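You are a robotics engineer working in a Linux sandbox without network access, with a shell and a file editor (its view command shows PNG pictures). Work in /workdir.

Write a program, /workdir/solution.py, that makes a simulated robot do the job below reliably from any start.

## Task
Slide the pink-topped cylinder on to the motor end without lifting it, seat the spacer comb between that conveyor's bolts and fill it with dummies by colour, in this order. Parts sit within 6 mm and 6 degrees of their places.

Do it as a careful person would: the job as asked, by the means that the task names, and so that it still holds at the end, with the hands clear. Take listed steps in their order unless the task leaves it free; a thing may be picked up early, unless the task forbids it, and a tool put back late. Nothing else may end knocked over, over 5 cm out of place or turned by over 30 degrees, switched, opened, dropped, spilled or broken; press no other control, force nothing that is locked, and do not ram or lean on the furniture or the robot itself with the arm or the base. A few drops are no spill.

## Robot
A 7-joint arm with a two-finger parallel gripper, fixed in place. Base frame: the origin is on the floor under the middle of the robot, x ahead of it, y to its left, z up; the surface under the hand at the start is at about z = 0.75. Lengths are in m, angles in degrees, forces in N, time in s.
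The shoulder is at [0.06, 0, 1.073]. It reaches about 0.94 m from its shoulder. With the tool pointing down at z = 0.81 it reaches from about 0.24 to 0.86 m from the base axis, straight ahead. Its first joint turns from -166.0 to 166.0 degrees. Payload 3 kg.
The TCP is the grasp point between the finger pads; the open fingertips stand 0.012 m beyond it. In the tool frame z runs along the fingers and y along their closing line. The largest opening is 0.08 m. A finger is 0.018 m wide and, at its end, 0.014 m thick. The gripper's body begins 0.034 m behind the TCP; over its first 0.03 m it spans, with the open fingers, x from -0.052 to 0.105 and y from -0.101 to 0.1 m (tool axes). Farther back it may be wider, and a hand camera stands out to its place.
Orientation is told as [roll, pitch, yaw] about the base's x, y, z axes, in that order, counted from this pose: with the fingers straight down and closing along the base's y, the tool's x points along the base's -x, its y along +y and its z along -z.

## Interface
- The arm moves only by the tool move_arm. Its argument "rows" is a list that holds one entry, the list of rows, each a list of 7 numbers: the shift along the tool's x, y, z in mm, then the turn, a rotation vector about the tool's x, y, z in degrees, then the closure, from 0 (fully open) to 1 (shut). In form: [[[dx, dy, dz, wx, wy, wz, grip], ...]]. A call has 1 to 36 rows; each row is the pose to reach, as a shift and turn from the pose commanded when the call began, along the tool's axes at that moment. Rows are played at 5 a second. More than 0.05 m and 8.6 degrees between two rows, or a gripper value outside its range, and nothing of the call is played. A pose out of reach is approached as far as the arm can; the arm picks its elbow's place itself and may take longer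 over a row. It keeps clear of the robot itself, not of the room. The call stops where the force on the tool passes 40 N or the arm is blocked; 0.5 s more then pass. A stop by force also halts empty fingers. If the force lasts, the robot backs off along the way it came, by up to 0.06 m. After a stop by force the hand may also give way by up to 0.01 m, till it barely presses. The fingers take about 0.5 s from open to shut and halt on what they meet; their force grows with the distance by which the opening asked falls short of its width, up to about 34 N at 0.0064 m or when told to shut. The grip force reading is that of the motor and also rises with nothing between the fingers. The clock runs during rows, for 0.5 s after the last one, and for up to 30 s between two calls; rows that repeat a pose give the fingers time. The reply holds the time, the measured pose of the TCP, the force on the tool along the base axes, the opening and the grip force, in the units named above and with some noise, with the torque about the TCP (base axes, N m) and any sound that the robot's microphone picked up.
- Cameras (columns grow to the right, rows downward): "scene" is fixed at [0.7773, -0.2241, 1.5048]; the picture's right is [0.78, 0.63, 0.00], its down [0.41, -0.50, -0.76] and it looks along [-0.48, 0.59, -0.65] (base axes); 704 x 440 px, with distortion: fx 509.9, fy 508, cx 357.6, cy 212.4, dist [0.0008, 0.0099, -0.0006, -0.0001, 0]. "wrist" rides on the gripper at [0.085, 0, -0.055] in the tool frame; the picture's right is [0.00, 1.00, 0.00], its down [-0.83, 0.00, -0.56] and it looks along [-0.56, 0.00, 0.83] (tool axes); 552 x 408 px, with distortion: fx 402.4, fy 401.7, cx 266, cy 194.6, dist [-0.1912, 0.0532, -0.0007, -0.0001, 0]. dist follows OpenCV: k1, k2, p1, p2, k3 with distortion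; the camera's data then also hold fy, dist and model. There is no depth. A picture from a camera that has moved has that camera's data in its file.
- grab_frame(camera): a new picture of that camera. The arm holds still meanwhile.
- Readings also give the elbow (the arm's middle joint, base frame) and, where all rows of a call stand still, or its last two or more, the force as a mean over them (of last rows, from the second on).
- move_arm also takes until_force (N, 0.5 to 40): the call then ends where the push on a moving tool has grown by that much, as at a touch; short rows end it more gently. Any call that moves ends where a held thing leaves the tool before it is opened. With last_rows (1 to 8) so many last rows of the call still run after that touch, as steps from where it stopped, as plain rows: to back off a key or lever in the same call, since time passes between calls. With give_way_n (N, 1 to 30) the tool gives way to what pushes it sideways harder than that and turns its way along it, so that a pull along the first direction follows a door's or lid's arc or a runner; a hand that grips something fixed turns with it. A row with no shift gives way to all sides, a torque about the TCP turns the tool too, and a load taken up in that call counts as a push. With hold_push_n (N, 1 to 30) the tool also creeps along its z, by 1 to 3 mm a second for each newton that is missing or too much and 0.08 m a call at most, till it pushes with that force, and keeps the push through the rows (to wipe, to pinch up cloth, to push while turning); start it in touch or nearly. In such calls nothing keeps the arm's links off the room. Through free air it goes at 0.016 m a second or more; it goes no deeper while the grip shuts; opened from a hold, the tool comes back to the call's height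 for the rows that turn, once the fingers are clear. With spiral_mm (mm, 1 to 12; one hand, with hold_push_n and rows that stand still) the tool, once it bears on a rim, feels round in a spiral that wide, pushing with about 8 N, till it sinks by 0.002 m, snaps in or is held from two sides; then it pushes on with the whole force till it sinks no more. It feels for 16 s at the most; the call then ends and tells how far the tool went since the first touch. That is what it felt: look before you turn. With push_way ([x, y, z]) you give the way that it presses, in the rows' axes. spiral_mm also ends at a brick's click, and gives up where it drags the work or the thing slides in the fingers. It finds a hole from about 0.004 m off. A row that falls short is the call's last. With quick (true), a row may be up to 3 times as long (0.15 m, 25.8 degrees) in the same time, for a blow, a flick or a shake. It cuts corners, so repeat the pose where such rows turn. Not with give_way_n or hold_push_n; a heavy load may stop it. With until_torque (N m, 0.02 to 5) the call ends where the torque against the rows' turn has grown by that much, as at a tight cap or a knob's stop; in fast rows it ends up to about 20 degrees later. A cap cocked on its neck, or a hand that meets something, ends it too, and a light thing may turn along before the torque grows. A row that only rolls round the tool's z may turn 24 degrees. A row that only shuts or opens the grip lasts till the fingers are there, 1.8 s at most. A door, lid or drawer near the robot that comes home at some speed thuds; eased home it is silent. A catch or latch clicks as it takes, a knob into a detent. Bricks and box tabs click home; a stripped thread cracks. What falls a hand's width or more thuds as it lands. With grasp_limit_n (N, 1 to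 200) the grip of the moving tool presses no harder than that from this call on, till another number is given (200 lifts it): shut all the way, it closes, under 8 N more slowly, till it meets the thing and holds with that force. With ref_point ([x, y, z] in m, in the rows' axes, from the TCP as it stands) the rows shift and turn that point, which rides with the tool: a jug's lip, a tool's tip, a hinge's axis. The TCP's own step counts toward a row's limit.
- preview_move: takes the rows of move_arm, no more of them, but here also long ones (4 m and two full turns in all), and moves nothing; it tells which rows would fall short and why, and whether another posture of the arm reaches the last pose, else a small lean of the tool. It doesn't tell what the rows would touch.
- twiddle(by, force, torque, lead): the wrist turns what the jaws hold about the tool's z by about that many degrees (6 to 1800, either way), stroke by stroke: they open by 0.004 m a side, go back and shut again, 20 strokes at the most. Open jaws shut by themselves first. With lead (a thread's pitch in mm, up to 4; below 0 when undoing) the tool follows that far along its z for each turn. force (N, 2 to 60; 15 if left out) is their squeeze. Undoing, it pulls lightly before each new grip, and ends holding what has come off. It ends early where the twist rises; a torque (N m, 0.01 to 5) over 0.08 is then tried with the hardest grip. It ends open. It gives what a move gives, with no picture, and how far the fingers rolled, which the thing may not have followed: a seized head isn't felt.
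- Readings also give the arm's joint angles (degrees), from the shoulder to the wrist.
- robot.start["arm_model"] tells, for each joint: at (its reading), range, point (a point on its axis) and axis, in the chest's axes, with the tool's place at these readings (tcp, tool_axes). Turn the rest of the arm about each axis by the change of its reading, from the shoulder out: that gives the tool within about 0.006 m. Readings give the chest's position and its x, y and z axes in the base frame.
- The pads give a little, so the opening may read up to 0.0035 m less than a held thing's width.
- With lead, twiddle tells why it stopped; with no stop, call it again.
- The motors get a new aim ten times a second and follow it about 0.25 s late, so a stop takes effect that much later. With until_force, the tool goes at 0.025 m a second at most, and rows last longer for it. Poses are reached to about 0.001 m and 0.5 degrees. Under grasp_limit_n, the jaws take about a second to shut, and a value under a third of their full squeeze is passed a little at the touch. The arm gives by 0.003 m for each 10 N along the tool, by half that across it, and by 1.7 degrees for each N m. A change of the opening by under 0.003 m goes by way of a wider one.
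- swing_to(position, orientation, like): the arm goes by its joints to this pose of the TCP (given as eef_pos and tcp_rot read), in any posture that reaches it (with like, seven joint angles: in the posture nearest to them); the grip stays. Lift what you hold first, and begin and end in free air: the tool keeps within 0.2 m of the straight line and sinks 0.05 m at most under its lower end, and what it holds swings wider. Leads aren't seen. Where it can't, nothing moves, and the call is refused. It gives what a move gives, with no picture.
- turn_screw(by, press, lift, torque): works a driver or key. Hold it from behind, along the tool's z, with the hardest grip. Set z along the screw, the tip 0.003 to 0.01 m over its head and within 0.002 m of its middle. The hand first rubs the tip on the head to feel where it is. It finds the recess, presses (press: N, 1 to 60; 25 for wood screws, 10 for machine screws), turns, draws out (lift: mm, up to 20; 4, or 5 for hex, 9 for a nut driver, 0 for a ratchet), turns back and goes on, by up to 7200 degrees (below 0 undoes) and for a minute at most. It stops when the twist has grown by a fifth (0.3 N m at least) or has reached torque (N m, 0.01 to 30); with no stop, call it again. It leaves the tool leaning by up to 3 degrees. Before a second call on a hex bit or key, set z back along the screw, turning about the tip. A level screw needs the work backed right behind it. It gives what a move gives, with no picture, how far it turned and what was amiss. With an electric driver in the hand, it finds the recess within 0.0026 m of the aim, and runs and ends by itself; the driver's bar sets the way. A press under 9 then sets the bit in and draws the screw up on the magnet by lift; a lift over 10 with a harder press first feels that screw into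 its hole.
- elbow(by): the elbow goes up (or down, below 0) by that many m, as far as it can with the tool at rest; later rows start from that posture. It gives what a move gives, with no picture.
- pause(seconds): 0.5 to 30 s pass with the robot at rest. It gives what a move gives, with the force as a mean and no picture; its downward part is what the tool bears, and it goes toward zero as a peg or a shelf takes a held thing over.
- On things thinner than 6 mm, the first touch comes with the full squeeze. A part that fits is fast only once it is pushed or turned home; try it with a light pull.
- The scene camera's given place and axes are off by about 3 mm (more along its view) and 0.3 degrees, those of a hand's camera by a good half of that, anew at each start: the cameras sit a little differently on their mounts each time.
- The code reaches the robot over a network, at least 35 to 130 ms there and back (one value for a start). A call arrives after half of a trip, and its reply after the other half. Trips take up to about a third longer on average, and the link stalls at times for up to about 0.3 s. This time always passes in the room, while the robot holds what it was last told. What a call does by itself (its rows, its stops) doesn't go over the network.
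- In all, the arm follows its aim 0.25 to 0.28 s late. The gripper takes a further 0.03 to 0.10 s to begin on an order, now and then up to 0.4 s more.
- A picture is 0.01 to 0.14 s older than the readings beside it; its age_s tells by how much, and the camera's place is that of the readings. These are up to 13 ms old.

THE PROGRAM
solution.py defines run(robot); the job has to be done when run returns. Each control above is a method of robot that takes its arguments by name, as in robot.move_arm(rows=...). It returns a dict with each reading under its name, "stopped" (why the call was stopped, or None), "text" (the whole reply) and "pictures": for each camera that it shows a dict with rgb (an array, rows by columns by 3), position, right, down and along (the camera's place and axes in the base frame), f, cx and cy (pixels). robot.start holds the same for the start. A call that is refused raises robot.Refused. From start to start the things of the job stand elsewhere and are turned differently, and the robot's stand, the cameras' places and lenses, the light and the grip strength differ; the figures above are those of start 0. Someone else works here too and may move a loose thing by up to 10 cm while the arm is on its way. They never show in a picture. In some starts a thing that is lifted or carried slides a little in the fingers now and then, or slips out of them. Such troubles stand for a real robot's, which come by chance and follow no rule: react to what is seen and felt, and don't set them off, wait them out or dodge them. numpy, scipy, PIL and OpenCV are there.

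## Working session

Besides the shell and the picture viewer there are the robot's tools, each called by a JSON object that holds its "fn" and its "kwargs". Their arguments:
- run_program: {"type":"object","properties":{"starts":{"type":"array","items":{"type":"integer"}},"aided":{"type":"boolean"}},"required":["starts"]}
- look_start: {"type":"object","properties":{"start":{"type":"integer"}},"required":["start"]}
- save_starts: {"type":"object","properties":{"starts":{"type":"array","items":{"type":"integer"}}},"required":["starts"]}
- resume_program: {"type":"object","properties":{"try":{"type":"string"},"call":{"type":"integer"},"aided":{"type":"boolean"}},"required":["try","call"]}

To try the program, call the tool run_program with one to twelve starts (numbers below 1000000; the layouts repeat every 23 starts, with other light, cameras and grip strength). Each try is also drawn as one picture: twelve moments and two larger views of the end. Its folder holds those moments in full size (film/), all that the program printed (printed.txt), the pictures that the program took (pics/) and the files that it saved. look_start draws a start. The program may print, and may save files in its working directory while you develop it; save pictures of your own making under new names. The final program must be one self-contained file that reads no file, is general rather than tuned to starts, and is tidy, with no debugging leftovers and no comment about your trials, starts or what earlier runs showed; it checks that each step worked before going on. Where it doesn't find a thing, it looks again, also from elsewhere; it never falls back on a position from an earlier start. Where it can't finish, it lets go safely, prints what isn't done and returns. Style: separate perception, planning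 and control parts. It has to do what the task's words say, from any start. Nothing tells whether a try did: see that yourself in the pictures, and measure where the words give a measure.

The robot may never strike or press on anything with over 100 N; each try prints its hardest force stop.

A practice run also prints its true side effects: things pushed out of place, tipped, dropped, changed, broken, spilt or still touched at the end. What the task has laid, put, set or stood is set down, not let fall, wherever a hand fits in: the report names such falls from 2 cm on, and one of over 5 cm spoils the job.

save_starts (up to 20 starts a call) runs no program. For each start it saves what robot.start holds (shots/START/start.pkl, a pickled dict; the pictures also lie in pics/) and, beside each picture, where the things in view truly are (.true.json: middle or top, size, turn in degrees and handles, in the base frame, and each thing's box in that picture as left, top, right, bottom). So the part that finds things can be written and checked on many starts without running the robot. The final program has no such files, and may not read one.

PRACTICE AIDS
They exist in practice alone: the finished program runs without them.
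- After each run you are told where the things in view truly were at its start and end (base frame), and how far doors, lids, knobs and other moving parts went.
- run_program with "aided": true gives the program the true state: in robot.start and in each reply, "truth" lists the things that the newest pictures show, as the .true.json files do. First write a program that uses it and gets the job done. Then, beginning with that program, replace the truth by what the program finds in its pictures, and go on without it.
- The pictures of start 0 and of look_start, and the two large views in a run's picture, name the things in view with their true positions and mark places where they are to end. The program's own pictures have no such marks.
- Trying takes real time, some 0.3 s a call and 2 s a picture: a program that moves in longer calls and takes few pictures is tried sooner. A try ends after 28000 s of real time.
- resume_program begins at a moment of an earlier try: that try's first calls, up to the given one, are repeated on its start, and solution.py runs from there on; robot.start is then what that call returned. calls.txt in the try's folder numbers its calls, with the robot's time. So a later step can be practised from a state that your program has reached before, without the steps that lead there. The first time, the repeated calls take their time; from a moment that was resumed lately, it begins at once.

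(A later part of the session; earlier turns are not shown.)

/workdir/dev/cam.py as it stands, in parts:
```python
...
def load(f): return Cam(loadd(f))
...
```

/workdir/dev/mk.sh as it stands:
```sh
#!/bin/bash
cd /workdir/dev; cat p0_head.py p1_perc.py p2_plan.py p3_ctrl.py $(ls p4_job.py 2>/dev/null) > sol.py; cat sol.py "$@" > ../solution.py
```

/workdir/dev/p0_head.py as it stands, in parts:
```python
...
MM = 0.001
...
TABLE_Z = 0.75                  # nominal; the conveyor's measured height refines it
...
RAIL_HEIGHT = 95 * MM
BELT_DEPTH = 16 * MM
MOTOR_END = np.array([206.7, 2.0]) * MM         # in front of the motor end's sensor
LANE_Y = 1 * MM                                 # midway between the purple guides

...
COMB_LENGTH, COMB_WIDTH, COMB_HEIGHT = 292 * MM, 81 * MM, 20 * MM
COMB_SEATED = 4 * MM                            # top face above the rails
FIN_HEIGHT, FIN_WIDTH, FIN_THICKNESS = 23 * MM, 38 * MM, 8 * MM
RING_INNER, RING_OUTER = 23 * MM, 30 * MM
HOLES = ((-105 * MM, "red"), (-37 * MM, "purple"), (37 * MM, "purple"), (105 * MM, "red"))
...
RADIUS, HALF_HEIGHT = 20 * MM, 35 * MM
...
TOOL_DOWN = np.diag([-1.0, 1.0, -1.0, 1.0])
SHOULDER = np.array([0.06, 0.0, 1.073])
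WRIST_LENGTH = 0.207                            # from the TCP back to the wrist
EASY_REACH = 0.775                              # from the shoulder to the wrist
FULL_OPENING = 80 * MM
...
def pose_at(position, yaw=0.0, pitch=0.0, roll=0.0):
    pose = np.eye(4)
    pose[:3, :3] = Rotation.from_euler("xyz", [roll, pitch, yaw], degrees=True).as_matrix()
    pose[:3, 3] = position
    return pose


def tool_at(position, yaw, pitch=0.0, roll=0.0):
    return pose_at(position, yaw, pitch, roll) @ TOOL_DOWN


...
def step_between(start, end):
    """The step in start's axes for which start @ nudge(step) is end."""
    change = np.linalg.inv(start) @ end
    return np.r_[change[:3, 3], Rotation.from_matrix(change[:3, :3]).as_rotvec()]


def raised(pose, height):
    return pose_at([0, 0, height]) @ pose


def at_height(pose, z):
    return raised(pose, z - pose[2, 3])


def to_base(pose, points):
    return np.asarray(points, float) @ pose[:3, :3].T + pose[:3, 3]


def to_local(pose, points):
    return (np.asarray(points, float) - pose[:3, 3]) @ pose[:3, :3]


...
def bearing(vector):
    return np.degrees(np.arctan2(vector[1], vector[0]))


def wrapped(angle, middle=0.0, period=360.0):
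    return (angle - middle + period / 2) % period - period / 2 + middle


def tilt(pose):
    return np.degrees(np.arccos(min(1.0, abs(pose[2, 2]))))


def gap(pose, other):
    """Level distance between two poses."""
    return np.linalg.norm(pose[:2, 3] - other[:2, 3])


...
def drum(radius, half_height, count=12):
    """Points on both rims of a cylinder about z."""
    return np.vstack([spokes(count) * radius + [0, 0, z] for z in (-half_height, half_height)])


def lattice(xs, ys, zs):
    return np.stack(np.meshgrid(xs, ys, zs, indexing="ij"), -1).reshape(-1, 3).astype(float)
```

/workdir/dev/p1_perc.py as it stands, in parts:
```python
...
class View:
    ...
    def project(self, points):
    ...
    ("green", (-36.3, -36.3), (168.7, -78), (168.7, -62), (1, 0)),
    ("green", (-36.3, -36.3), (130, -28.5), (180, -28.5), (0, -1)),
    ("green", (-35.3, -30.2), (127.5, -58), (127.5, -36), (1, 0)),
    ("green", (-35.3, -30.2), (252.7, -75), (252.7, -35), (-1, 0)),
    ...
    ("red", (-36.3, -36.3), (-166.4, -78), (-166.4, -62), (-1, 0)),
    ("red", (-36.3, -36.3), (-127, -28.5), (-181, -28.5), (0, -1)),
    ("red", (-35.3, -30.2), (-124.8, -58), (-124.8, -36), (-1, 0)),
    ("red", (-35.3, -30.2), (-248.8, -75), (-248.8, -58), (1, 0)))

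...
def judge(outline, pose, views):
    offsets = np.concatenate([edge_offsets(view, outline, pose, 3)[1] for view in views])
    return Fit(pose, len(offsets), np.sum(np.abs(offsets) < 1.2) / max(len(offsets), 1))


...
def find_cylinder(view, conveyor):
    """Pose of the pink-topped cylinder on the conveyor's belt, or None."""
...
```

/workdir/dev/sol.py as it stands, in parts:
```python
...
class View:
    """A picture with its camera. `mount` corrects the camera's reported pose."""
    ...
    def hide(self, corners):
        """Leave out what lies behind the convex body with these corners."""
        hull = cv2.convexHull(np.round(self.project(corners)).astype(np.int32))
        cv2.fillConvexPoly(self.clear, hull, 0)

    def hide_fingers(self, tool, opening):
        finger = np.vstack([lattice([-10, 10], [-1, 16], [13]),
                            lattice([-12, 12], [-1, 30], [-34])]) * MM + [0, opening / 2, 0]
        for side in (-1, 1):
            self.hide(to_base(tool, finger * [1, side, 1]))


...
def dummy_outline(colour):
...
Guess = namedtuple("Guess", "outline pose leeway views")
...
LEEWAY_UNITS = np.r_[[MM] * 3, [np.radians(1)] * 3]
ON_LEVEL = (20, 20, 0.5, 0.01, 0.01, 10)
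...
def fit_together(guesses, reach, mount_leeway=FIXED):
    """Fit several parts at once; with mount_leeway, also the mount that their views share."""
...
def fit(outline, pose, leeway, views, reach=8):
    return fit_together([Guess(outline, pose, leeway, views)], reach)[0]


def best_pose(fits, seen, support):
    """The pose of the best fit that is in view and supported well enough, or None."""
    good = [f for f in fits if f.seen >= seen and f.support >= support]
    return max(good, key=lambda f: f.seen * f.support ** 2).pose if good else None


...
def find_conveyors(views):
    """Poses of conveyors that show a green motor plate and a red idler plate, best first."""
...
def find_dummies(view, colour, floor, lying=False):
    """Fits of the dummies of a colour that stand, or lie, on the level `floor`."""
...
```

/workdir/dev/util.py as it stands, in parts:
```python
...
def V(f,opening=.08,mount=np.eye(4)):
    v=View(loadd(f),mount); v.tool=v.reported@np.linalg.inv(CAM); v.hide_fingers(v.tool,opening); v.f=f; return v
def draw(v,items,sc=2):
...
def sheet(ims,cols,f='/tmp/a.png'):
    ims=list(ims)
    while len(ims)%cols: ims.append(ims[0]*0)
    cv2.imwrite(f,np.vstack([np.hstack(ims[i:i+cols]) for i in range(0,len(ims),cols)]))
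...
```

View /tmp/a.png

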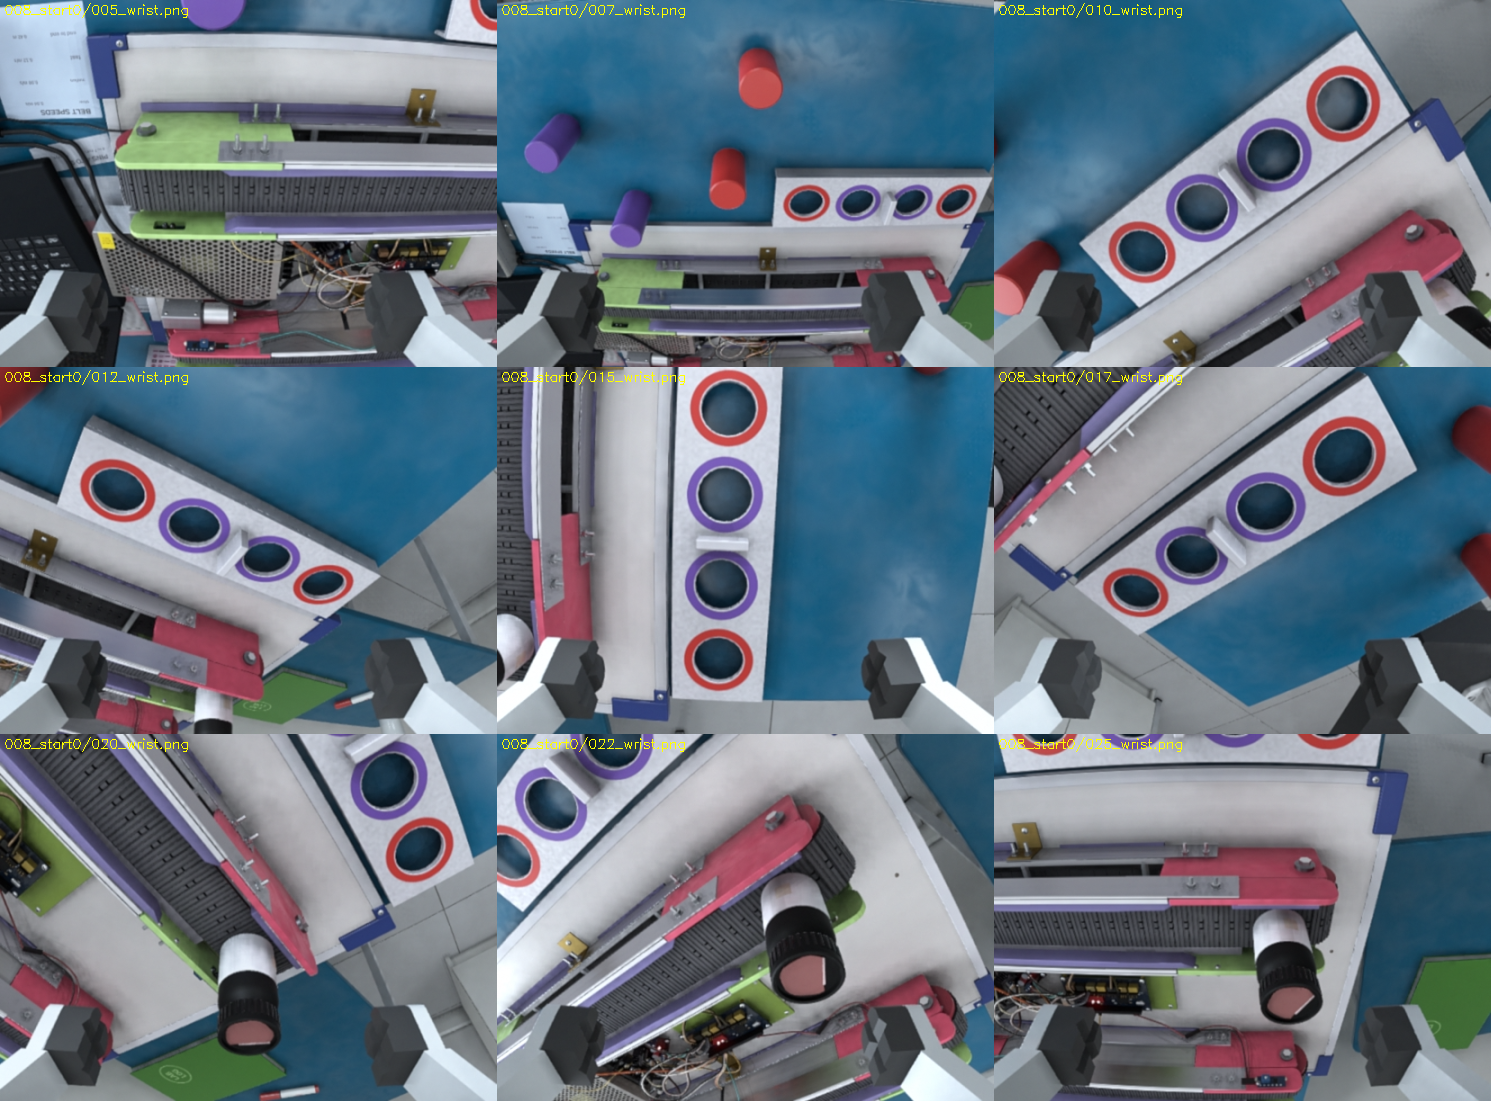

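```bash
cd /workdir/dev && python3 - <<'E'
import re
s=open('p0_head.py').read()
s=s.replace('RING_INNER, RING_OUTER = 23 * MM, 30 * MM','RING_INNER, RING_OUTER = 22.75 * MM, 29.8 * MM')
open('p0_head.py','w').write(s)
s=open('p1_perc.py').read()
s=s.replace('(130, -28.5), (180, -28.5)','(130, -29), (180, -29)').replace('(-127, -28.5), (-181, -28.5)','(-127, -29), (-181, -29)').replace('(127.5, -58), (127.5, -36)','(127, -58), (127, -36)').replace('(-248.8, -75), (-248.8, -58)','(-249.1, -75), (-249.1, -58)')
open('p1_perc.py','w').write(s)
E
./mk.sh x_survey.py; time python3 t6.py | grep all
cat > t8.py <<'E'
from util import *
cal=pickle.load(open('cal008.pkl','rb')); ims=[]
for run,(m,C,K) in cal.items():
    vs=[V(f,mount=m) for f in sorted(glob.glob(run+'/pics/*wrist.png'))[1:]]
    r=[]
    for v in vs[7:10]:
        p=find_cylinder(v,C)
        r.append(None if p is None else (to_local(C,p[:3,3])*1000,round(judge(cylinder_outline,p,[v]).support,2)))
        if p is not None and len(ims)<24:
            im=draw(v,[(cylinder_outline,p)],2); x,y=(v.project(p[:3,3])*2).astype(int); im=cv2.copyMakeBorder(im,200,200,200,200,0); ims.append(im[y+200-120:y+200+200,x+200-120:x+200+120])
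    print(run[-8:],*r)
sheet(ims,6)
E
python3 t8.py
```

```text
0 all [ 0.4  -0.91 -0.76 -0.15  0.2   0.12] sup 0.92 1.00 comb [-0.53 -0.56 -0.98] cyl [-214.27    4.45   19.24] yaw -44.97
1 all [ 1.05  0.12 -1.76  0.   -0.07  0.09] sup 0.91 1.00 comb [-1.27 -0.3   0.13] cyl [-214.19    4.15   18.04] yaw -45.00
12 all [ 0.69  1.23 -2.01  0.17 -0.13  0.09] sup 0.91 1.00 comb [ 1.58 -1.2  -0.26] cyl [-215.06    3.07   18.21] yaw -89.95
15 all [ 2.03 -1.28 -2.53 -0.27 -0.11  0.14] sup 0.92 1.00 comb [ 0.13 -0.94 -0.63] cyl [-215.52    4.23   19.1 ] yaw -44.95
2 all [-0.31  0.8  -2.66  0.15  0.23 -0.02] sup 0.92 1.00 comb [ 0.83 -1.25 -0.85] cyl [-215.59    4.07   19.4 ] yaw -44.99
24 all [0.75 1.96 0.93 0.01 0.11 0.06] sup 0.90 1.00 comb [ 0.38  1.91 -1.04] cyl [-212.93    2.33   19.31] yaw -44.93
4 all [ 0.55  0.96  1.24 -0.01  0.06  0.24] sup 0.92 1.00 comb [-1.2  -1.19 -0.56] cyl [-214.41    4.77   19.14] yaw -44.90
44 all [-0.37  1.75  3.03 -0.12 -0.21  0.04] sup 0.91 1.00 comb [-0.04  0.4  -0.58] cyl [-213.98    3.27   18.7 ] yaw -44.96
50 all [ 0.22 -1.55  3.17  0.07 -0.22  0.01] sup 0.90 1.00 comb [-0.94 -0.92 -0.28] cyl [-214.26    4.53   18.48] yaw -44.97
56 all [-0.61 -0.14  0.79  0.05  0.09 -0.04] sup 0.92 1.00 comb [-0.59 -0.1  -0.66] cyl [-213.94    4.49   18.9 ] yaw -44.94
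7 all [ 0.59  1.66  1.31  0.04  0.15 -0.03] sup 0.91 1.00 comb [-0.97  1.33 -0.97] cyl [-213.5     4.62   19.26] yaw -89.99
8 all [ 0.8  -0.48  1.13 -0.21  0.12 -0.06] sup 0.92 1.00 comb [ 0.85 -0.09 -0.52] cyl [-215.79    2.99   19.09] yaw -44.95
8_start0 (array([-215.19,    4.15,   19.  ]), np.float64(0.86)) (array([-214.24,    4.03,   19.  ]), np.float64(0.89)) (array([-214.66,    4.58,   19.  ]), np.float64(0.93))
8_start1 (array([-215.05,    4.15,   19.  ]), np.float64(0.89)) (array([-214.22,    4.2 ,   19.  ]), np.float64(0.93)) (array([-214.52,    4.56,   19.  ]), np.float64(0.93))
_start12 (array([-215.04,    3.99,   19.  ]), np.float64(0.88)) (array([-214.1 ,    4.25,   19.  ]), np.float64(0.93)) (array([-214.56,    4.4 ,   19.  ]), np.float64(0.95))
_start15 (array([-215.07,    4.07,   19.  ]), np.float64(0.89)) (array([-214.01,    4.32,   19.  ]), np.float64(0.95)) (array([-214.55,    4.48,   19.  ]), np.float64(0.96))
8_start2 (array([-215.44,    4.15,   19.  ]), np.float64(0.91)) (array([-213.73,    4.17,   19.  ]), np.float64(0.89)) (array([-214.33,    4.59,   19.  ]), np.float64(0.95))
_start24 (array([-215.01,    3.92,   19.  ]), np.float64(0.95)) (array([-214.07,    4.22,   19.  ]), np.float64(0.91)) (array([-214.67,    4.2 ,   19.  ]), np.float64(0.96))
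8_start4 (array([-214.99,    4.37,   19.  ]), np.float64(0.87)) (array([-214.1 ,    4.15,   19.  ]), np.float64(0.93)) (array([-214.59,    4.49,   19.  ]), np.float64(0.95))
_start44 (array([-215.29,    4.38,   19.  ]), np.float64(0.84)) (array([-214.59,    4.16,   19.  ]), np.float64(0.89)) (array([-214.42,    4.39,   19.  ]), np.float64(0.89))
_start50 (array([-214.98,    3.96,   19.  ]), np.float64(0.89)) (array([-214.25,    4.08,   19.  ]), np.float64(0.93)) (array([-214.46,    4.26,   19.  ]), np.float64(0.96))
_start56 (array([-214.98,    3.95,   19.  ]), np.float64(0.91)) (array([-214.21,    4.26,   19.  ]), np.float64(0.89)) (array([-214.64,    4.49,   19.  ]), np.float64(0.93))
8_start7 (array([-215.13,    3.75,   19.  ]), np.float64(0.89)) (array([-214.17,    4.34,   19.  ]), np.float64(0.89)) (array([-214.72,    4.55,   19.  ]), np.float64(0.95))
8_start8 (array([-215.35,    4.22,   19.  ]), np.float64(0.89)) (array([-213.93,    4.3 ,   19.  ]), np.float64(0.89)) (array([-214.83,    4.17,   19.  ]), np.float64(0.93))
real	0m10.586s
user	0m13.692s
sys	0m0.165s
```

View /tmp/a.png

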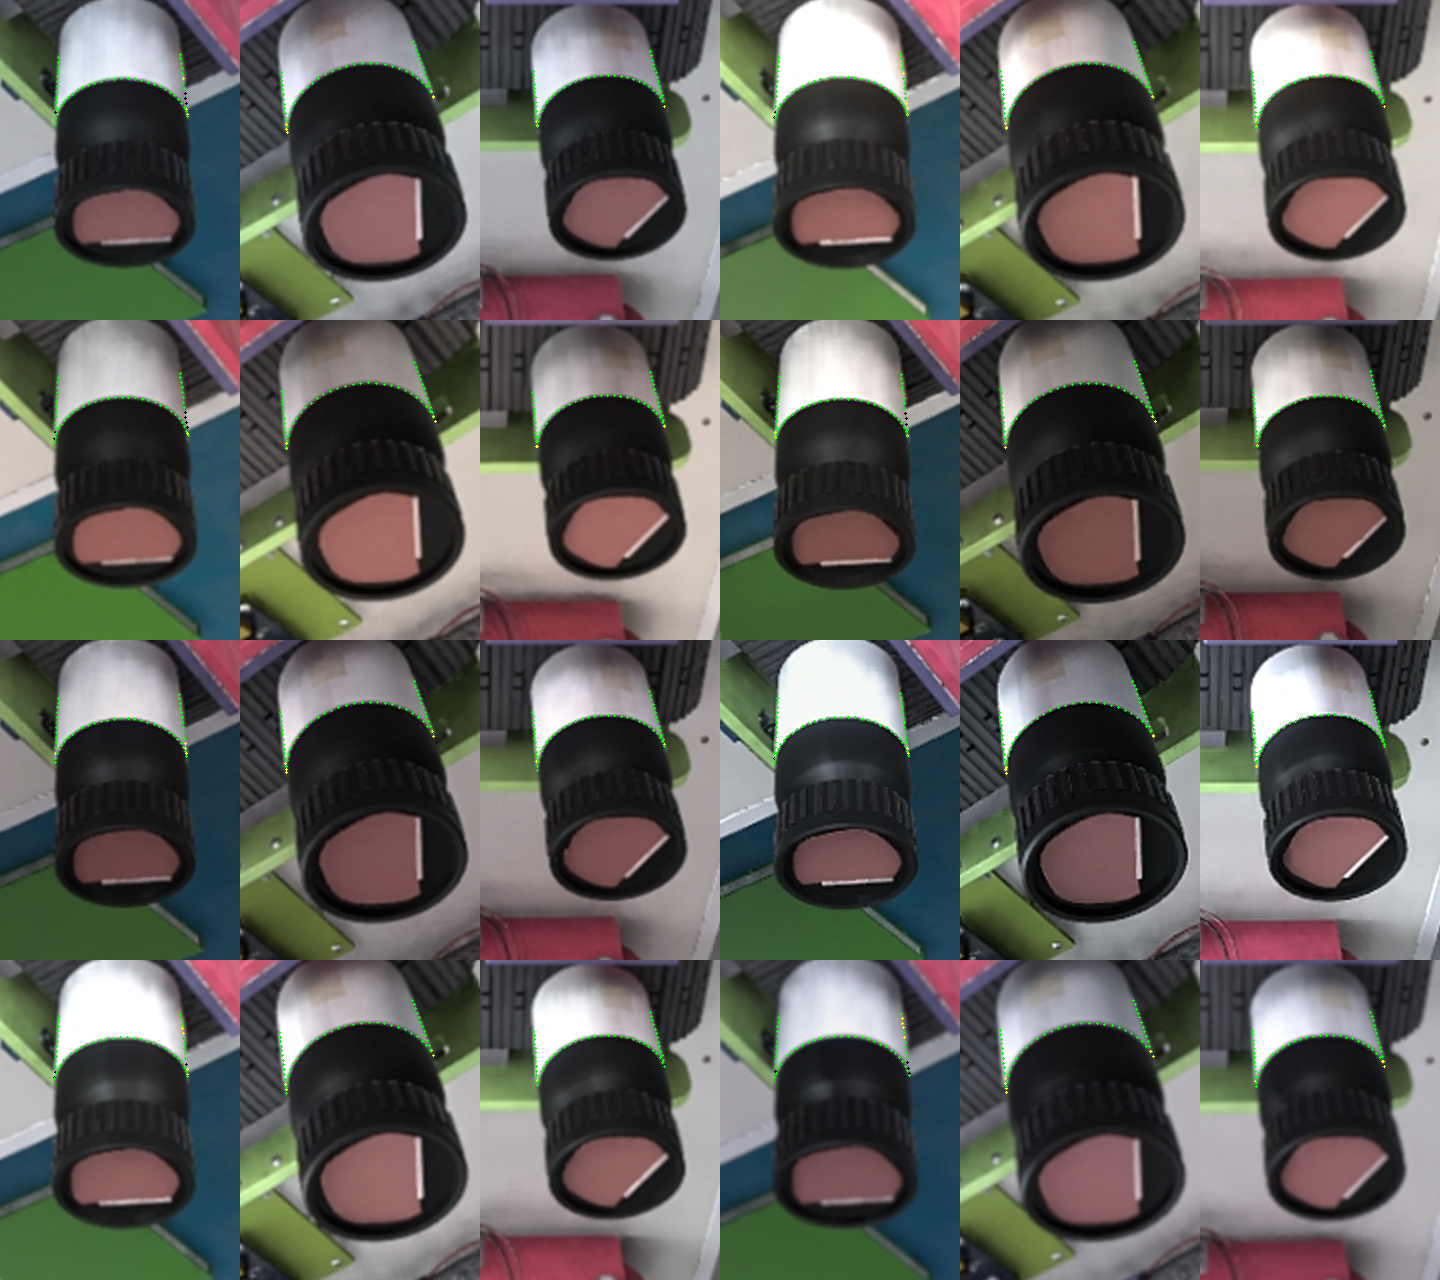

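```bash
cd /workdir/dev && cat > t9.py <<'E'
from util import *
D=[];K=[]
for s in range(63):
    T=json.load(open(f'../shots/{s}/pics/000_scene.true.json'))['things']
    cy=[t for t in T if t['name']=='pink-topped cylinder']
    if not cy: print(s,'no cyl'); continue
    cy=cy[0]; C=pose_at(cy['centre'],cy['yaw'])@pose_at([.2143,-.004,-.019])
    d=[to_local(C,t['centre'])[:2] for t in T if 'dummy' in t['name']]; D+=d
    k=[t for t in T if t['name']=='spacer comb'][0]; K.append(np.r_[to_local(C,k['centre'])[:2],wrapped(k['yaw']-cy['yaw'])])
    if s<23:
        r=[np.linalg.norm(to_base(C,[x,0,.032+.207])-SHOULDER) for x in (-.214,-.105,0,.105,.207)]
        print(s,cy['yaw'],'base',to_local(C,[0,0,0])[:2],'reach',np.array(r),'az',np.array([bearing(to_base(C,[x,0,0])) for x in (-.214,.207)]).round(),'comb',K[-1],'r',np.array([np.hypot(*t['centre'][:2]) for t in T if 'dummy' in t['name'] or 'comb' in t['name']]))
D=np.array(D);K=np.array(K);print(D.min(0),D.max(0),K.min(0),K.max(0))
E
python3 t9.py
```

```text
0 -45.0 base [-0.03 -0.7 ] reach [0.69 0.66 0.65 0.66 0.68] az [60. 27.] comb [-0.14 -0.15  0.  ] r [0.56 0.38 0.6  0.53 0.5 ]
1 -45.0 base [ 0.02 -0.8 ] reach [0.8  0.77 0.76 0.75 0.77] az [62. 32.] comb [-0.14 -0.15  0.  ] r [0.67 0.53 0.67 0.56 0.66]
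2 -45.0 base [-0.08 -0.75] reach [0.73 0.71 0.7  0.72 0.74] az [56. 24.] comb [  -0.12   -0.28 -176.  ] r [0.47 0.58 0.6  0.67 0.53]
3 -45.0 base [-0.13 -0.75] reach [0.72 0.7  0.71 0.73 0.76] az [52. 21.] comb [-0.13 -0.17  1.  ] r [0.58 0.57 0.66 0.68 0.58]
4 -45.0 base [-0.13 -0.8 ] reach [0.76 0.75 0.76 0.78 0.81] az [51. 22.] comb [-0.13 -0.21 -8.  ] r [0.59 0.76 0.61 0.71 0.62]
5 -45.0 base [-0.07 -0.7 ] reach [0.68 0.66 0.65 0.67 0.7 ] az [56. 23.] comb [-0.14 -0.22 26.  ] r [0.48 0.68 0.47 0.58 0.54]
6 -45.0 base [-0.02 -0.75] reach [0.74 0.71 0.7  0.71 0.73] az [59. 28.] comb [-0.15 -0.18 -5.  ] r [0.58 0.58 0.5  0.62 0.52]
7 -90.0 base [-0.08 -0.65] reach [0.6  0.59 0.59 0.61 0.65] az [ 12. -24.] comb [-0.13 -0.15  1.  ] r [0.5  0.51 0.4  0.4  0.58]
8 -45.0 base [ 0.03 -0.7 ] reach [0.71 0.68 0.66 0.65 0.67] az [64. 30.] comb [ -0.14  -0.21 160.  ] r [0.51 0.56 0.48 0.58 0.48]
9 -45.0 base [ 0.02 -0.75] reach [0.76 0.72 0.71 0.7  0.72] az [63. 31.] comb [ -0.13  -0.23 -10.  ] r [0.54 0.54 0.61 0.62 0.53]
10 -45.0 base [-0.18 -0.7 ] reach [0.66 0.65 0.67 0.7  0.74] az [48. 16.] comb [-0.15 -0.22 10.  ] r [0.47 0.54 0.63 0.73 0.61]
11 -45.0 base [-0.02 -0.75] reach [0.74 0.71 0.7  0.71 0.73] az [59. 28.] comb [-0.14 -0.15  0.  ] r [0.61 0.57 0.68 0.63 0.47]
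12 -90.0 base [-0.08 -0.65] reach [0.6  0.59 0.59 0.61 0.65] az [ 12. -24.] comb [ -0.15  -0.24 137.  ] r [0.41 0.54 0.43 0.5  0.51]
13 -45.0 base [-0.17 -0.75] reach [0.71 0.7  0.72 0.74 0.78] az [48. 18.] comb [-0.15 -0.19  4.  ] r [0.55 0.59 0.78 0.66 0.67]
14 -45.0 base [-0.13 -0.75] reach [0.72 0.7  0.71 0.73 0.76] az [52. 21.] comb [-0.14 -0.21 -1.  ] r [0.54 0.62 0.56 0.64 0.74]
15 -45.0 base [-0.13 -0.8 ] reach [0.76 0.75 0.76 0.78 0.81] az [51. 22.] comb [  -0.07   -0.24 -140.  ] r [0.56 0.64 0.78 0.71 0.7 ]
16 -45.0 base [-0.03 -0.8 ] reach [0.79 0.76 0.75 0.76 0.78] az [58. 29.] comb [-0.15 -0.14  0.  ] r [0.66 0.56 0.6  0.67 0.58]
17 -45.0 base [-0.18 -0.7 ] reach [0.66 0.65 0.67 0.7  0.74] az [48. 16.] comb [-0.13 -0.24 -4.  ] r [0.46 0.59 0.57 0.58 0.67]
18 -45.0 base [-0.13 -0.8 ] reach [0.76 0.75 0.76 0.78 0.81] az [51. 22.] comb [-0.1  -0.23 -5.  ] r [0.56 0.58 0.74 0.7  0.59]
19 -45.0 base [-0.08 -0.75] reach [0.73 0.71 0.7  0.72 0.74] az [56. 24.] comb [-0.14 -0.15  0.  ] r [0.6  0.48 0.58 0.57 0.56]
20 -45.0 base [-0.07 -0.8 ] reach [0.77 0.76 0.75 0.77 0.79] az [55. 25.] comb [ -0.08  -0.22 -22.  ] r [0.58 0.64 0.63 0.74 0.71]
21 -45.0 base [-0.12 -0.7 ] reach [0.67 0.65 0.66 0.68 0.71] az [52. 20.] comb [-0.12 -0.15 -2.  ] r [0.54 0.44 0.54 0.57 0.67]
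22 -45.0 base [-0.13 -0.8 ] reach [0.76 0.75 0.76 0.78 0.81] az [51. 22.] comb [-0.12 -0.23 16.  ] r [0.56 0.69 0.7  0.6  0.74]
[-0.11 -0.32] [ 0.36 -0.12] [  -0.15   -0.28 -176.  ] [ -0.07  -0.14 160.  ]
```

```bash
cd /workdir/dev && python3 - <<'E'
s=open('p0_head.py').read()
s=s.replace('EASY_REACH = 0.775                              # from the shoulder to the wrist','NEAR_REACH, EASY_REACH = 0.34, 0.78             # from the shoulder to the wrist')
open('p0_head.py','w').write(s)
E
cat > p2_plan.py <<'E'
# ======================================================================================
# Planning
# ======================================================================================

ROW_TIME = 0.2
TRAVEL_Z = TABLE_Z + 0.225      # of the TCP: a held dummy passes over all other parts
INSERT_YAW = 160                # from the belt's direction: the fingers stand beside the row

# width: between the pads; grip: the TCP's height in the part's frame; play: the leeway
# that it has in the fingers; entry: how far it goes down into its place.
Part = namedtuple("Part", "name outline width grip play entry")

CYLINDER = Part("cylinder", cylinder_outline, 2 * RADIUS, 14 * MM, (3, 1, 1, 1, 3, 0.01), 0)
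COMB = Part("comb", comb_outline, FIN_THICKNESS, 15 * MM, (1, 5, 5, 8, 2, 2), 17 * MM)
DUMMIES = {colour: Part(f"{colour} dummy", dummy_outline(colour), 2 * RADIUS, 16 * MM,
                        (5, 1, 8, 1, 8, 0.01), BELT_DEPTH + COMB_SEATED)
           for colour in ("red", "purple")}


def wrist_yaw(yaw, position):
    """The same yaw, counted so that it lies within the wrist's range at that position."""
    return wrapped(yaw, bearing(position) + 45)


def eased_path(start, end, speed):
    """Tool poses, one for each row, that keep the wrist off the end of its range."""
    def coordinates(pose):
        roll, pitch, yaw = Rotation.from_matrix((pose @ TOOL_DOWN)[:3, :3]).as_euler("xyz", True)
        return np.r_[pose[:3, 3], wrist_yaw(yaw, pose[:3, 3]), pitch, roll]

    first = coordinates(start)
    change = coordinates(end) - first
    count = int(np.ceil(1.5 * max(np.linalg.norm(change[:3]) / (speed * ROW_TIME),
                                  np.abs(change[3:]).sum() / 8, 0.1)))
    shares = np.arange(1, count + 1) / count
    rows = first + (shares ** 2 * (3 - 2 * shares))[:, None] * change
    return [tool_at(row[:3], *row[3:]) for row in rows]


def reach(tool):
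    """Distance from the shoulder to the wrist at this tool pose."""
    return np.linalg.norm(to_base(tool, [0, 0, -WRIST_LENGTH]) - SHOULDER)


def viewpoint(camera, point, yaw, distance, pitch=0.0):
    """A tool pose within reach from which the hand camera looks at the point."""
    tool = tool_at([0, 0, 0], yaw, pitch)
    tool[:3, 3] = point - to_base(tool @ camera, [0, 0, distance])
    tool[2, 3] = max(tool[2, 3], TRAVEL_Z)
    while reach(tool) < NEAR_REACH or np.linalg.norm(tool[:2, 3]) < NEAR_REACH:
        tool[:2, 3] *= 1.01
    while reach(tool) > EASY_REACH:
        tool[:2, 3] *= 0.99
    return tool


def grip_pose(part, pose, yaw, destination=None):
    """The tool pose that grips a part, leaning about the closing line if the reach asks it."""
    places = [pose] if destination is None else [pose, destination]

    def shortfall(pitch):
        return max(EASY_REACH, *(reach(at_height(tool_at(place[:3, 3], yaw, pitch), TRAVEL_Z))
                                 for place in places))

    pitch = min(sorted(range(-20, 21, 2), key=abs), key=shortfall)
    return tool_at(to_base(pose, [0, 0, part.grip]), yaw, pitch)


def dummy_grip(part, pose, others, conveyor):
    """The grip on a dummy that keeps the hand farthest from the conveyor and the others."""
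    fingers = lattice([-10, 10], [-60, -45, -30, 30, 45, 60], [0]) * MM
    body = np.vstack([lattice([-52, 35], [-101, 101], [-34]), lattice([105], [-30, 30], [-34])]) * MM
    preferred = bearing(conveyor[:2, 0]) + INSERT_YAW

    def merit(yaw):
        tool = grip_pose(part, pose, yaw)
        room = [np.linalg.norm(to_base(tool, fingers)[:, :2] - other[:2, 3], axis=1).min() - RADIUS
                for other in others]
        room.append(-to_local(conveyor, to_base(tool, body))[:, 1].max() - BOLT_TIPS_Y)
        strain = max(0.0, reach(at_height(tool, TRAVEL_Z)) - EASY_REACH)
        return (min(*room, 30 * MM) - strain) / MM - tilt(tool) - 0.02 * abs(yaw - preferred)

    return grip_pose(part, pose, max(bearing(pose[:2, 3]) + np.arange(-80, 171, 10), key=merit))


def slide_places(conveyor, cylinder):
    """Places of the cylinder on its way: into the middle of the lane, then along it."""
    x, _, z = to_local(conveyor, cylinder[:3, 3])
    first = x + np.clip(MOTOR_END[0] - x, -25 * MM, 25 * MM)
    legs = int(np.ceil(abs(MOTOR_END[0] - first) / 0.14))
    stops = [[along, LANE_Y, z] for along in np.linspace(first, MOTOR_END[0], legs, False)]
    return to_base(conveyor, stops + [[*MOTOR_END, z]])


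E
python3 - <<'E'
s=open('/workdir/dev/p0_head.py').read()
s=s.replace('BELT_DEPTH = 16 * MM\n','BELT_DEPTH = 16 * MM\nBOLT_TIPS_Y = 52 * MM\n')
open('/workdir/dev/p0_head.py','w').write(s)
E
cat > p3_ctrl.py <<'E'
# ======================================================================================
# Control: the arm
# ======================================================================================

class Trouble(Exception):
    """A step did not go as planned."""


class Arm:
    """Moves to poses in the base frame, starting each move from the measured pose."""

    def __init__(self, robot):
        self.robot = robot
        self.readings = robot.start
        self.closure = float(np.clip(1 - self.opening / FULL_OPENING, 0, 1))
        self.mount = np.eye(4)
        self.camera = np.linalg.inv(self.pose) @ self.look().reported

    @property
    def pose(self):
        roll, pitch, yaw = self.readings["tcp_rot"]
        return tool_at(self.readings["eef_pos"], yaw, pitch, roll)

    @property
    def opening(self):
        return self.readings["grip_width"]

    def look(self):
        view = View(self.robot.grab_frame(camera="wrist")["pictures"]["wrist"], self.mount)
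        view.hide_fingers(self.pose, self.opening)
        return view

    def play(self, poses, **options):
        """Run through the poses in one call. Returns why it stopped early, or None."""
        steps = [step_between(self.pose, pose) / LEEWAY_UNITS for pose in poses]
        rows = [[*map(float, step), self.closure] for step in steps]
        self.readings = self.robot.move_arm(rows=[rows], **options)
        return self.readings["stopped"]

    def move(self, target, speed, **options):
        """Go straight to the target, easing in and out. Returns why it stopped, or None."""
        poses = eased_path(self.pose, target, speed) + [target]
        for first in range(0, len(poses), 36):
            stopped = self.play(poses[first:first + 36], **options)
            if stopped:
                return stopped
        return None

    def go(self, target, speed=0.2, **options):
        """A move that nothing should stop."""
        stopped = self.move(target, speed, **options)
        if stopped:
            raise Trouble(f"the arm was stopped on its way: {stopped}")

    def rise(self):
        if self.pose[2, 3] < TRAVEL_Z - 5 * MM:
            self.go(at_height(self.pose, TRAVEL_Z), 0.12)

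    def travel(self, target):
        """Go up, across above all parts, and down to the target."""
        self.rise()
        if target[2, 3] < TRAVEL_Z:
            self.go(at_height(target, TRAVEL_Z))
        self.go(target)

    def settle(self, target):
        """Move through free air, then take out what error is left."""
        for _ in range(5):
            self.go(target, 0.1)
            error = np.abs(step_between(self.pose, target) / LEEWAY_UNITS)
            if error[:3].max() < 0.4 and error[3:].max() < 0.15:
                return
        if error.max() > 2:
            raise Trouble("the arm does not reach the pose")

    def open_to(self, opening):
        self.closure = float(np.clip(1 - opening / FULL_OPENING, 0, 1))
        self.play([self.pose] * 3)


E
cat > p4_job.py <<'E'
# ======================================================================================
# Control: the job
# ======================================================================================

class Job:
    def __init__(self, robot):
        self.robot = robot
        self.arm = Arm(robot)
        self.conveyor = None
        self.comb = None
        self.part = None        # what the fingers hold
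        self.held = None        # its pose in the tool frame

    @property
    def across(self):
        """The tool's yaw at which the fingers close along the belt."""
        return bearing(self.conveyor[:2, 1])

    @property
    def table(self):
        return self.conveyor[2, 3] - RAIL_HEIGHT

    # ---- looking ---------------------------------------------------------------------

    def look_at(self, point, yaw, distance, pitch=0.0):
        self.arm.travel(viewpoint(self.arm.camera, point, yaw, distance, pitch))
        return self.arm.look()

    def look_along(self, x, y=-0.01, turn=0, distance=0.27):
        """Look at a place given in the conveyor's frame."""
        return self.look_at(to_base(self.conveyor, [x, y, -0.02]), self.across + turn, distance)

    def table_views(self, x):
        """Pictures of the table before the conveyor, beginning level with x."""
        for along, y, turn in ((x, -0.22, 0), (0.25, -0.22, 40), (-0.2, -0.22, 40),
                               (0.1, -0.35, 70), (0.4, -0.2, 0), (0.0, -0.05, 20)):
            yield self.look_along(along, y, turn, 0.38)

    def find_conveyor(self):
        hint = find_comb(View(self.robot.grab_frame(camera="scene")["pictures"]["scene"]),
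                         TABLE_Z + COMB_HEIGHT)
        ahead = bearing((self.arm.pose if hint is None else hint)[:2, 3]) - 15
        views = []
        for turn in (0, -25, 25, -50, 50, -75):
            self.arm.travel(pose_at([0, 0, 0], ahead + turn) @ tool_at([0.42, 0, 1.17], 0))
            views.append(self.arm.look())
            for pose in find_conveyors(views):
                if to_local(pose, [0, 0, 0])[1] < 0:
                    return pose
        raise Trouble("the conveyor is not to be seen")

    def find_comb(self):
        for view in self.table_views(-0.12):
            for z in (self.table + COMB_HEIGHT, self.conveyor[2, 3] + COMB_SEATED):
                pose = find_comb(view, z)
                if pose is not None:
                    return pose
        raise Trouble("the comb is not to be seen")

    def find_cylinder(self, x):
        for along, turn in ((x, 0), (0.0, 0), (-x, 0), (x, 50), (0.0, 50), (-x, 50)):
            pose = find_cylinder(self.look_along(along, turn=turn), self.conveyor)
            if pose is not None:
                note('cyl', to_local(self.conveyor, pose[:3, 3]) / MM)  #DEV
                return pose
        raise Trouble("the cylinder is not to be seen on the belt")

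    def survey(self):
        """Measure the conveyor, and with it how the hand camera sits on its mount."""
        self.conveyor = self.find_conveyor()
        views = [self.look_along(0.17, turn=50), self.look_along(0.17)]
        comb = self.find_comb()
        around = [self.look_at(comb[:3, 3], bearing(comb[:2, 3]) + turn, 0.3, pitch)
                  for turn, pitch in ((-50, 20), (20, -8), (80, 25), (130, 0))]
        views += around + [self.look_along(-0.18, turn=turn) for turn in (55, -40, 0)]
        leeway = (10, 10, 5, 0.01, 0.01, 3)
        fits = fit_together([Guess(conveyor_outline, self.conveyor, leeway, views),
                             Guess(comb_outline, comb, leeway, around)], 8, (2, 2, 2, 0.3, 0.3, 0.3))
        note('survey', [f.support for f in fits], S(np.eye(4), views[0].mount), fits[0].pose[:3, 3])  #DEV
        if fits[0].support < 0.7 or fits[1].support < 0.85:
            raise Trouble("the pictures do not agree with each other")
        self.conveyor, self.arm.mount = fits[0].pose, views[0].mount

    # ---- handling --------------------------------------------------------------------

    def confirm(self, part, pose):
        """Measure anew a part that should still be where it was seen."""
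        result = fit(part.outline, pose, ON_LEVEL, [self.arm.look()], 12)
        note('confirm', part.name, result.seen, result.support, S(pose, result.pose))  #DEV
        if best_pose([result], 20, 0.5) is None:
            raise Trouble(f"the {part.name} is no longer where it was seen")
        return result.pose

    def grasp(self, part, pose, tool):
        arm = self.arm
        self.held = np.linalg.inv(tool) @ pose
        arm.open_to(part.width + 30 * MM)
        arm.travel(raised(tool, 55 * MM))
        pose = self.confirm(part, pose)
        tool = pose @ np.linalg.inv(self.held)
        arm.go(tool, 0.04, until_force=6)
        arm.settle(tool)
        if gap(self.confirm(part, pose), pose) > 3 * MM:
            raise Trouble(f"the {part.name} is not between the fingers")
        arm.open_to(0)
        self.part = part
        self.check_hold()

    def check_hold(self):
        """Measure how the part sits in the fingers. Returns the picture."""
        view = self.arm.look()
        result = fit(self.part.outline, self.arm.pose @ self.held, self.part.play, [view], 14)
        note('hold', self.arm.opening, result.seen, result.support, S(self.arm.pose @ self.held, result.pose))  #DEV
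        if abs(self.arm.opening - self.part.width) > 5 * MM or result.support < 0.4:
            raise Trouble(f"the {self.part.name} is not held")
        self.held = np.linalg.inv(self.arm.pose) @ result.pose
        return view

    def tool_for(self, pose):
        return pose @ np.linalg.inv(self.held)

    def lower_into(self, pose):
        arm = self.arm
        arm.settle(raised(self.tool_for(pose), self.part.entry + 4 * MM))
        self.check_hold()
        arm.settle(raised(self.tool_for(pose), self.part.entry + 3 * MM))
        arm.move(raised(self.tool_for(pose), -5 * MM), 0.01, until_force=4)
        self.check_hold()
        note('lowered', S(pose, arm.pose @ self.held))  #DEV

    def release(self):
        self.arm.open_to(self.part.width + 16 * MM)
        self.part = None
        self.arm.look()  #DEV
        self.arm.rise()

    # ---- the three steps -------------------------------------------------------------

    def slide_cylinder(self):
        arm = self.arm
        cylinder = pose_at(self.find_cylinder(-0.18)[:3, 3], self.across)
        places = [pose_at(place, self.across) for place in slide_places(self.conveyor, cylinder)]
        tool = grip_pose(CYLINDER, cylinder, self.across, places[-1])
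        self.grasp(CYLINDER, cylinder, tool)
        for place in places:
            target = at_height(pose_at(place[:3, 3] - cylinder[:3, 3]) @ tool, arm.pose[2, 3])
            arm.go(target, 0.05, hold_push_n=3, push_way=(-arm.pose[2, :3]).tolist())
            self.check_hold()
            note('slid', S(self.conveyor, arm.pose @ self.held)[:3])  #DEV
        arm.go(at_height(arm.pose, tool[2, 3]))
        self.release()
        self.find_cylinder(0.18)

    def seat_comb(self):
        comb = self.find_comb()
        comb = pose_at(comb[:3, 3], wrapped(bearing(comb[:2, 0]), self.across - 90, 180))
        seat = raised(self.conveyor, COMB_SEATED)
        self.grasp(COMB, comb, grip_pose(COMB, comb, bearing(comb[:2, 1]), seat))
        self.arm.rise()
        self.check_hold()
        self.arm.travel(raised(self.tool_for(seat), 40 * MM))
        self.check_hold()
        self.lower_into(seat)
        self.release()
        views = [self.look_along(0, 0, turn) for turn in (0, 70)]
        result = fit(comb_outline, seat, (5, 5, 5, 3, 3, 3), views)
        note('seated', result.support, S(seat, result.pose))  #DEV
        self.comb = result.pose

    def fill_hole(self, x, colour):
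        part = DUMMIES[colour]
        for view in self.table_views(0.12):
            found = {name: find_dummies(view, name, self.table) for name in DUMMIES}
            note('dummies', {k: [(to_local(self.conveyor, f.pose[:3, 3]), round(float(f.support), 2)) for f in v] for k, v in found.items()})  #DEV
            dummy = best_pose(found[colour], 70, 0.7)
            if dummy is not None:
                break
        else:
            raise Trouble(f"no {part.name} is to be seen")
        others = [f.pose for fits in found.values() for f in fits if f.pose is not dummy]
        tool = dummy_grip(part, dummy, others, self.conveyor)
        self.grasp(part, pose_at(dummy[:3, 3], bearing(tool[:2, 1]) - 90), tool)
        self.arm.rise()
        self.check_hold()

        def place(comb):
            return at_height(pose_at(to_base(comb, [x, 0, 0]), bearing(comb[:2, 0]) + INSERT_YAW),
                             self.conveyor[2, 3] - BELT_DEPTH + HALF_HEIGHT)

        self.arm.travel(raised(self.tool_for(place(self.comb)), 80 * MM))
        view = self.check_hold()
        view.hide(to_base(self.arm.pose @ self.held, drum(RADIUS + 2 * MM, HALF_HEIGHT + 2 * MM)))
        result = fit(comb_outline, self.comb, (2, 2, 0.2, 0.01, 0.01, 0.2), [view])
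        note('hole', result.seen, result.support, S(place(self.comb), place(result.pose)))  #DEV
        self.lower_into(place(result.pose))
        self.release()


def run(robot):
    job = Job(robot)
    job.survey()
    save(job)  #DEV
    job.slide_cylinder()
    job.seat_comb()
    save(job)  #DEV
    for x, colour in HOLES:
        job.fill_hole(x, colour)
    job.look_along(0)
E
cat > x_dev.py <<'E'


# ---- development instrumentation ----
import pickle, traceback
np.set_printoptions(precision=2, suppress=True, linewidth=200)
_log = open('log.txt', 'w'); _n = [0]
def S(a, b): return step_between(a, b) / LEEWAY_UNITS
def note(*a): print('   ', *[round(float(x), 4) if isinstance(x, (float, np.floating)) else x for x in a], file=_log, flush=True)
def save(job): pickle.dump((job.arm.mount, job.conveyor, job.comb), open('state.pkl', 'wb'))
class _Spy:
    def __init__(s, r): s.r = r; s.start = r.start; s.Refused = r.Refused
    def __getattr__(s, name):
        def f(**k):
            out = getattr(s.r, name)(**k); _n[0] += 1
            o = {a: b for a, b in k.items() if a not in ('rows', 'push_way')}
            if 'eef_pos' in out:
                print(_n[0], name[:4], len(k['rows'][0]) if 'rows' in k else '', o or '', 't', out['time'], (np.array(out['eef_pos']) * 1000).round(1), out['tcp_rot'], 'F', out['contact_force'], 'T', out['wrist_torque'], 'w', out['grip_width'], out['grasp_force'], 'J', np.array(out['joint angles']).round().astype(int), out['stopped'] or '', {a: b for a, b in out.items() if a not in ('time', 'eef_pos', 'tcp_rot', 'contact_force', 'wrist_torque', 'grip_width', 'grasp_force', 'joint angles', 'elbow', 'chest position', 'chest axes', 'stopped', 'text', 'pictures', 'taken')} or '', file=_log, flush=True)
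                print(_n[0], out['text'], file=open('texts.txt', 'a'))
            else: print(_n[0], name, file=_log, flush=True)
            return out
        return f
_run = run
def run(robot):
    try: _run(_Spy(robot))
    except Exception: print(traceback.format_exc()[-600:])
E
./mk.sh x_dev.py; python3 -c "import sol"
```

```text
(no output)
```

{"fn": "run_program", "kwargs": {"starts": [0]}}

```text
start 0: the program ran to its end; ended at 177 s after 126 calls; force stops 0; side effects: dummy0 is still touched; picture: runs/009_start0/film.png
truly, at the start (base frame, m): pink-topped cylinder middle [0.361, 0.628, 0.864], turned -45.0 degrees; spacer comb middle [0.303, 0.47, 0.771], turned -45.0 degrees; red dummy middle [0.304, 0.227, 0.785], turned 1.0 degrees; purple dummy middle [0.544, 0.247, 0.785], turned -144.0 degrees; purple dummy middle [0.517, 0.116, 0.785], turned -110.0 degrees; red dummy middle [0.412, 0.29, 0.785], turned 171.0 degrees; pink-spot cap middle [0.361, 0.628, 0.896], turned -45.0 degrees; front drive wheel middle [0.676, 0.3, 0.801], turned to 0.0 degrees (shut 0.0, open 360.0); sensor lead middle [0.68, 0.287, 0.759]
truly, at the end (base frame, m): pink-topped cylinder middle [0.655, 0.328, 0.864], turned -45.0 degrees; spacer comb middle [0.511, 0.473, 0.852], turned -45.0 degrees; red dummy middle [0.438, 0.547, 0.864], turned -1.0 degrees; purple dummy middle [0.544, 0.247, 0.785], turned -144.0 degrees; purple dummy middle [0.517, 0.116, 0.785], turned -110.0 degrees; red dummy middle [0.412, 0.29, 0.785], turned 171.0 degrees; pink-spot cap middle [0.655, 0.328, 0.896], turned -45.0 degrees; front drive wheel middle [0.676, 0.3, 0.801], turned to 0.0 degrees (shut 0.0, open 360.0); sensor lead middle [0.68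, 0.287, 0.759]; control lead middle [0.754, 0.348, 0.788]; rear drive wheel middle [0.846, 0.487, 0.801], turned to 0.0 degrees (shut 0.0, open 360.0)
truly, parts that move: front drive wheel turns from 0 (shut) to 360 (open) degrees: 0 at the start, 0 to 0 on the way, 0 at the end; power switch turns from -11 (shut) to 11 (open) degrees: 11 at the start, 11 to 11 on the way, 11 at the end; front belt selector turns from -45 (shut) to 45 (open) degrees: 0 at the start, 0 to 0 on the way, 0 at the end; rear drive wheel turns from 0 (shut) to 360 (open) degrees: 0 at the start, 0 to 0 on the way, 0 at the end; front idler wheel turns from 0 (shut) to 360 (open) degrees: 0 at the start, 0 to 0 on the way, 0 at the end; rear idler wheel turns from 0 (shut) to 360 (open) degrees: 0 at the start, 0 to 0 on the way, 0 at the end
Traceback (most recent call last):
  File "solution.py", line 923, in run
    try: _run(_Spy(robot))
         ~~~~^^^^^^^^^^^^^
  File "solution.py", line 898, in run
    job.fill_hole(x, colour)
    ~~~~~~~~~~~~~^^^^^^^^^^^
  File "solution.py", line 886, in fill_hole
    self.lower_into(place(result.pose))
    ~~~~~~~~~~~~~~~^^^^^^^^^^^^^^^^^^^^
  File "solution.py", line 819, in lower_into
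    self.check_hold()
    ~~~~~~~~~~~~~~~^^
  File "solution.py", line 806, in check_hold
    raise Trouble(f"the {self.part.name} is not held")
<run_path>.Trouble: the red dummy is not held
```

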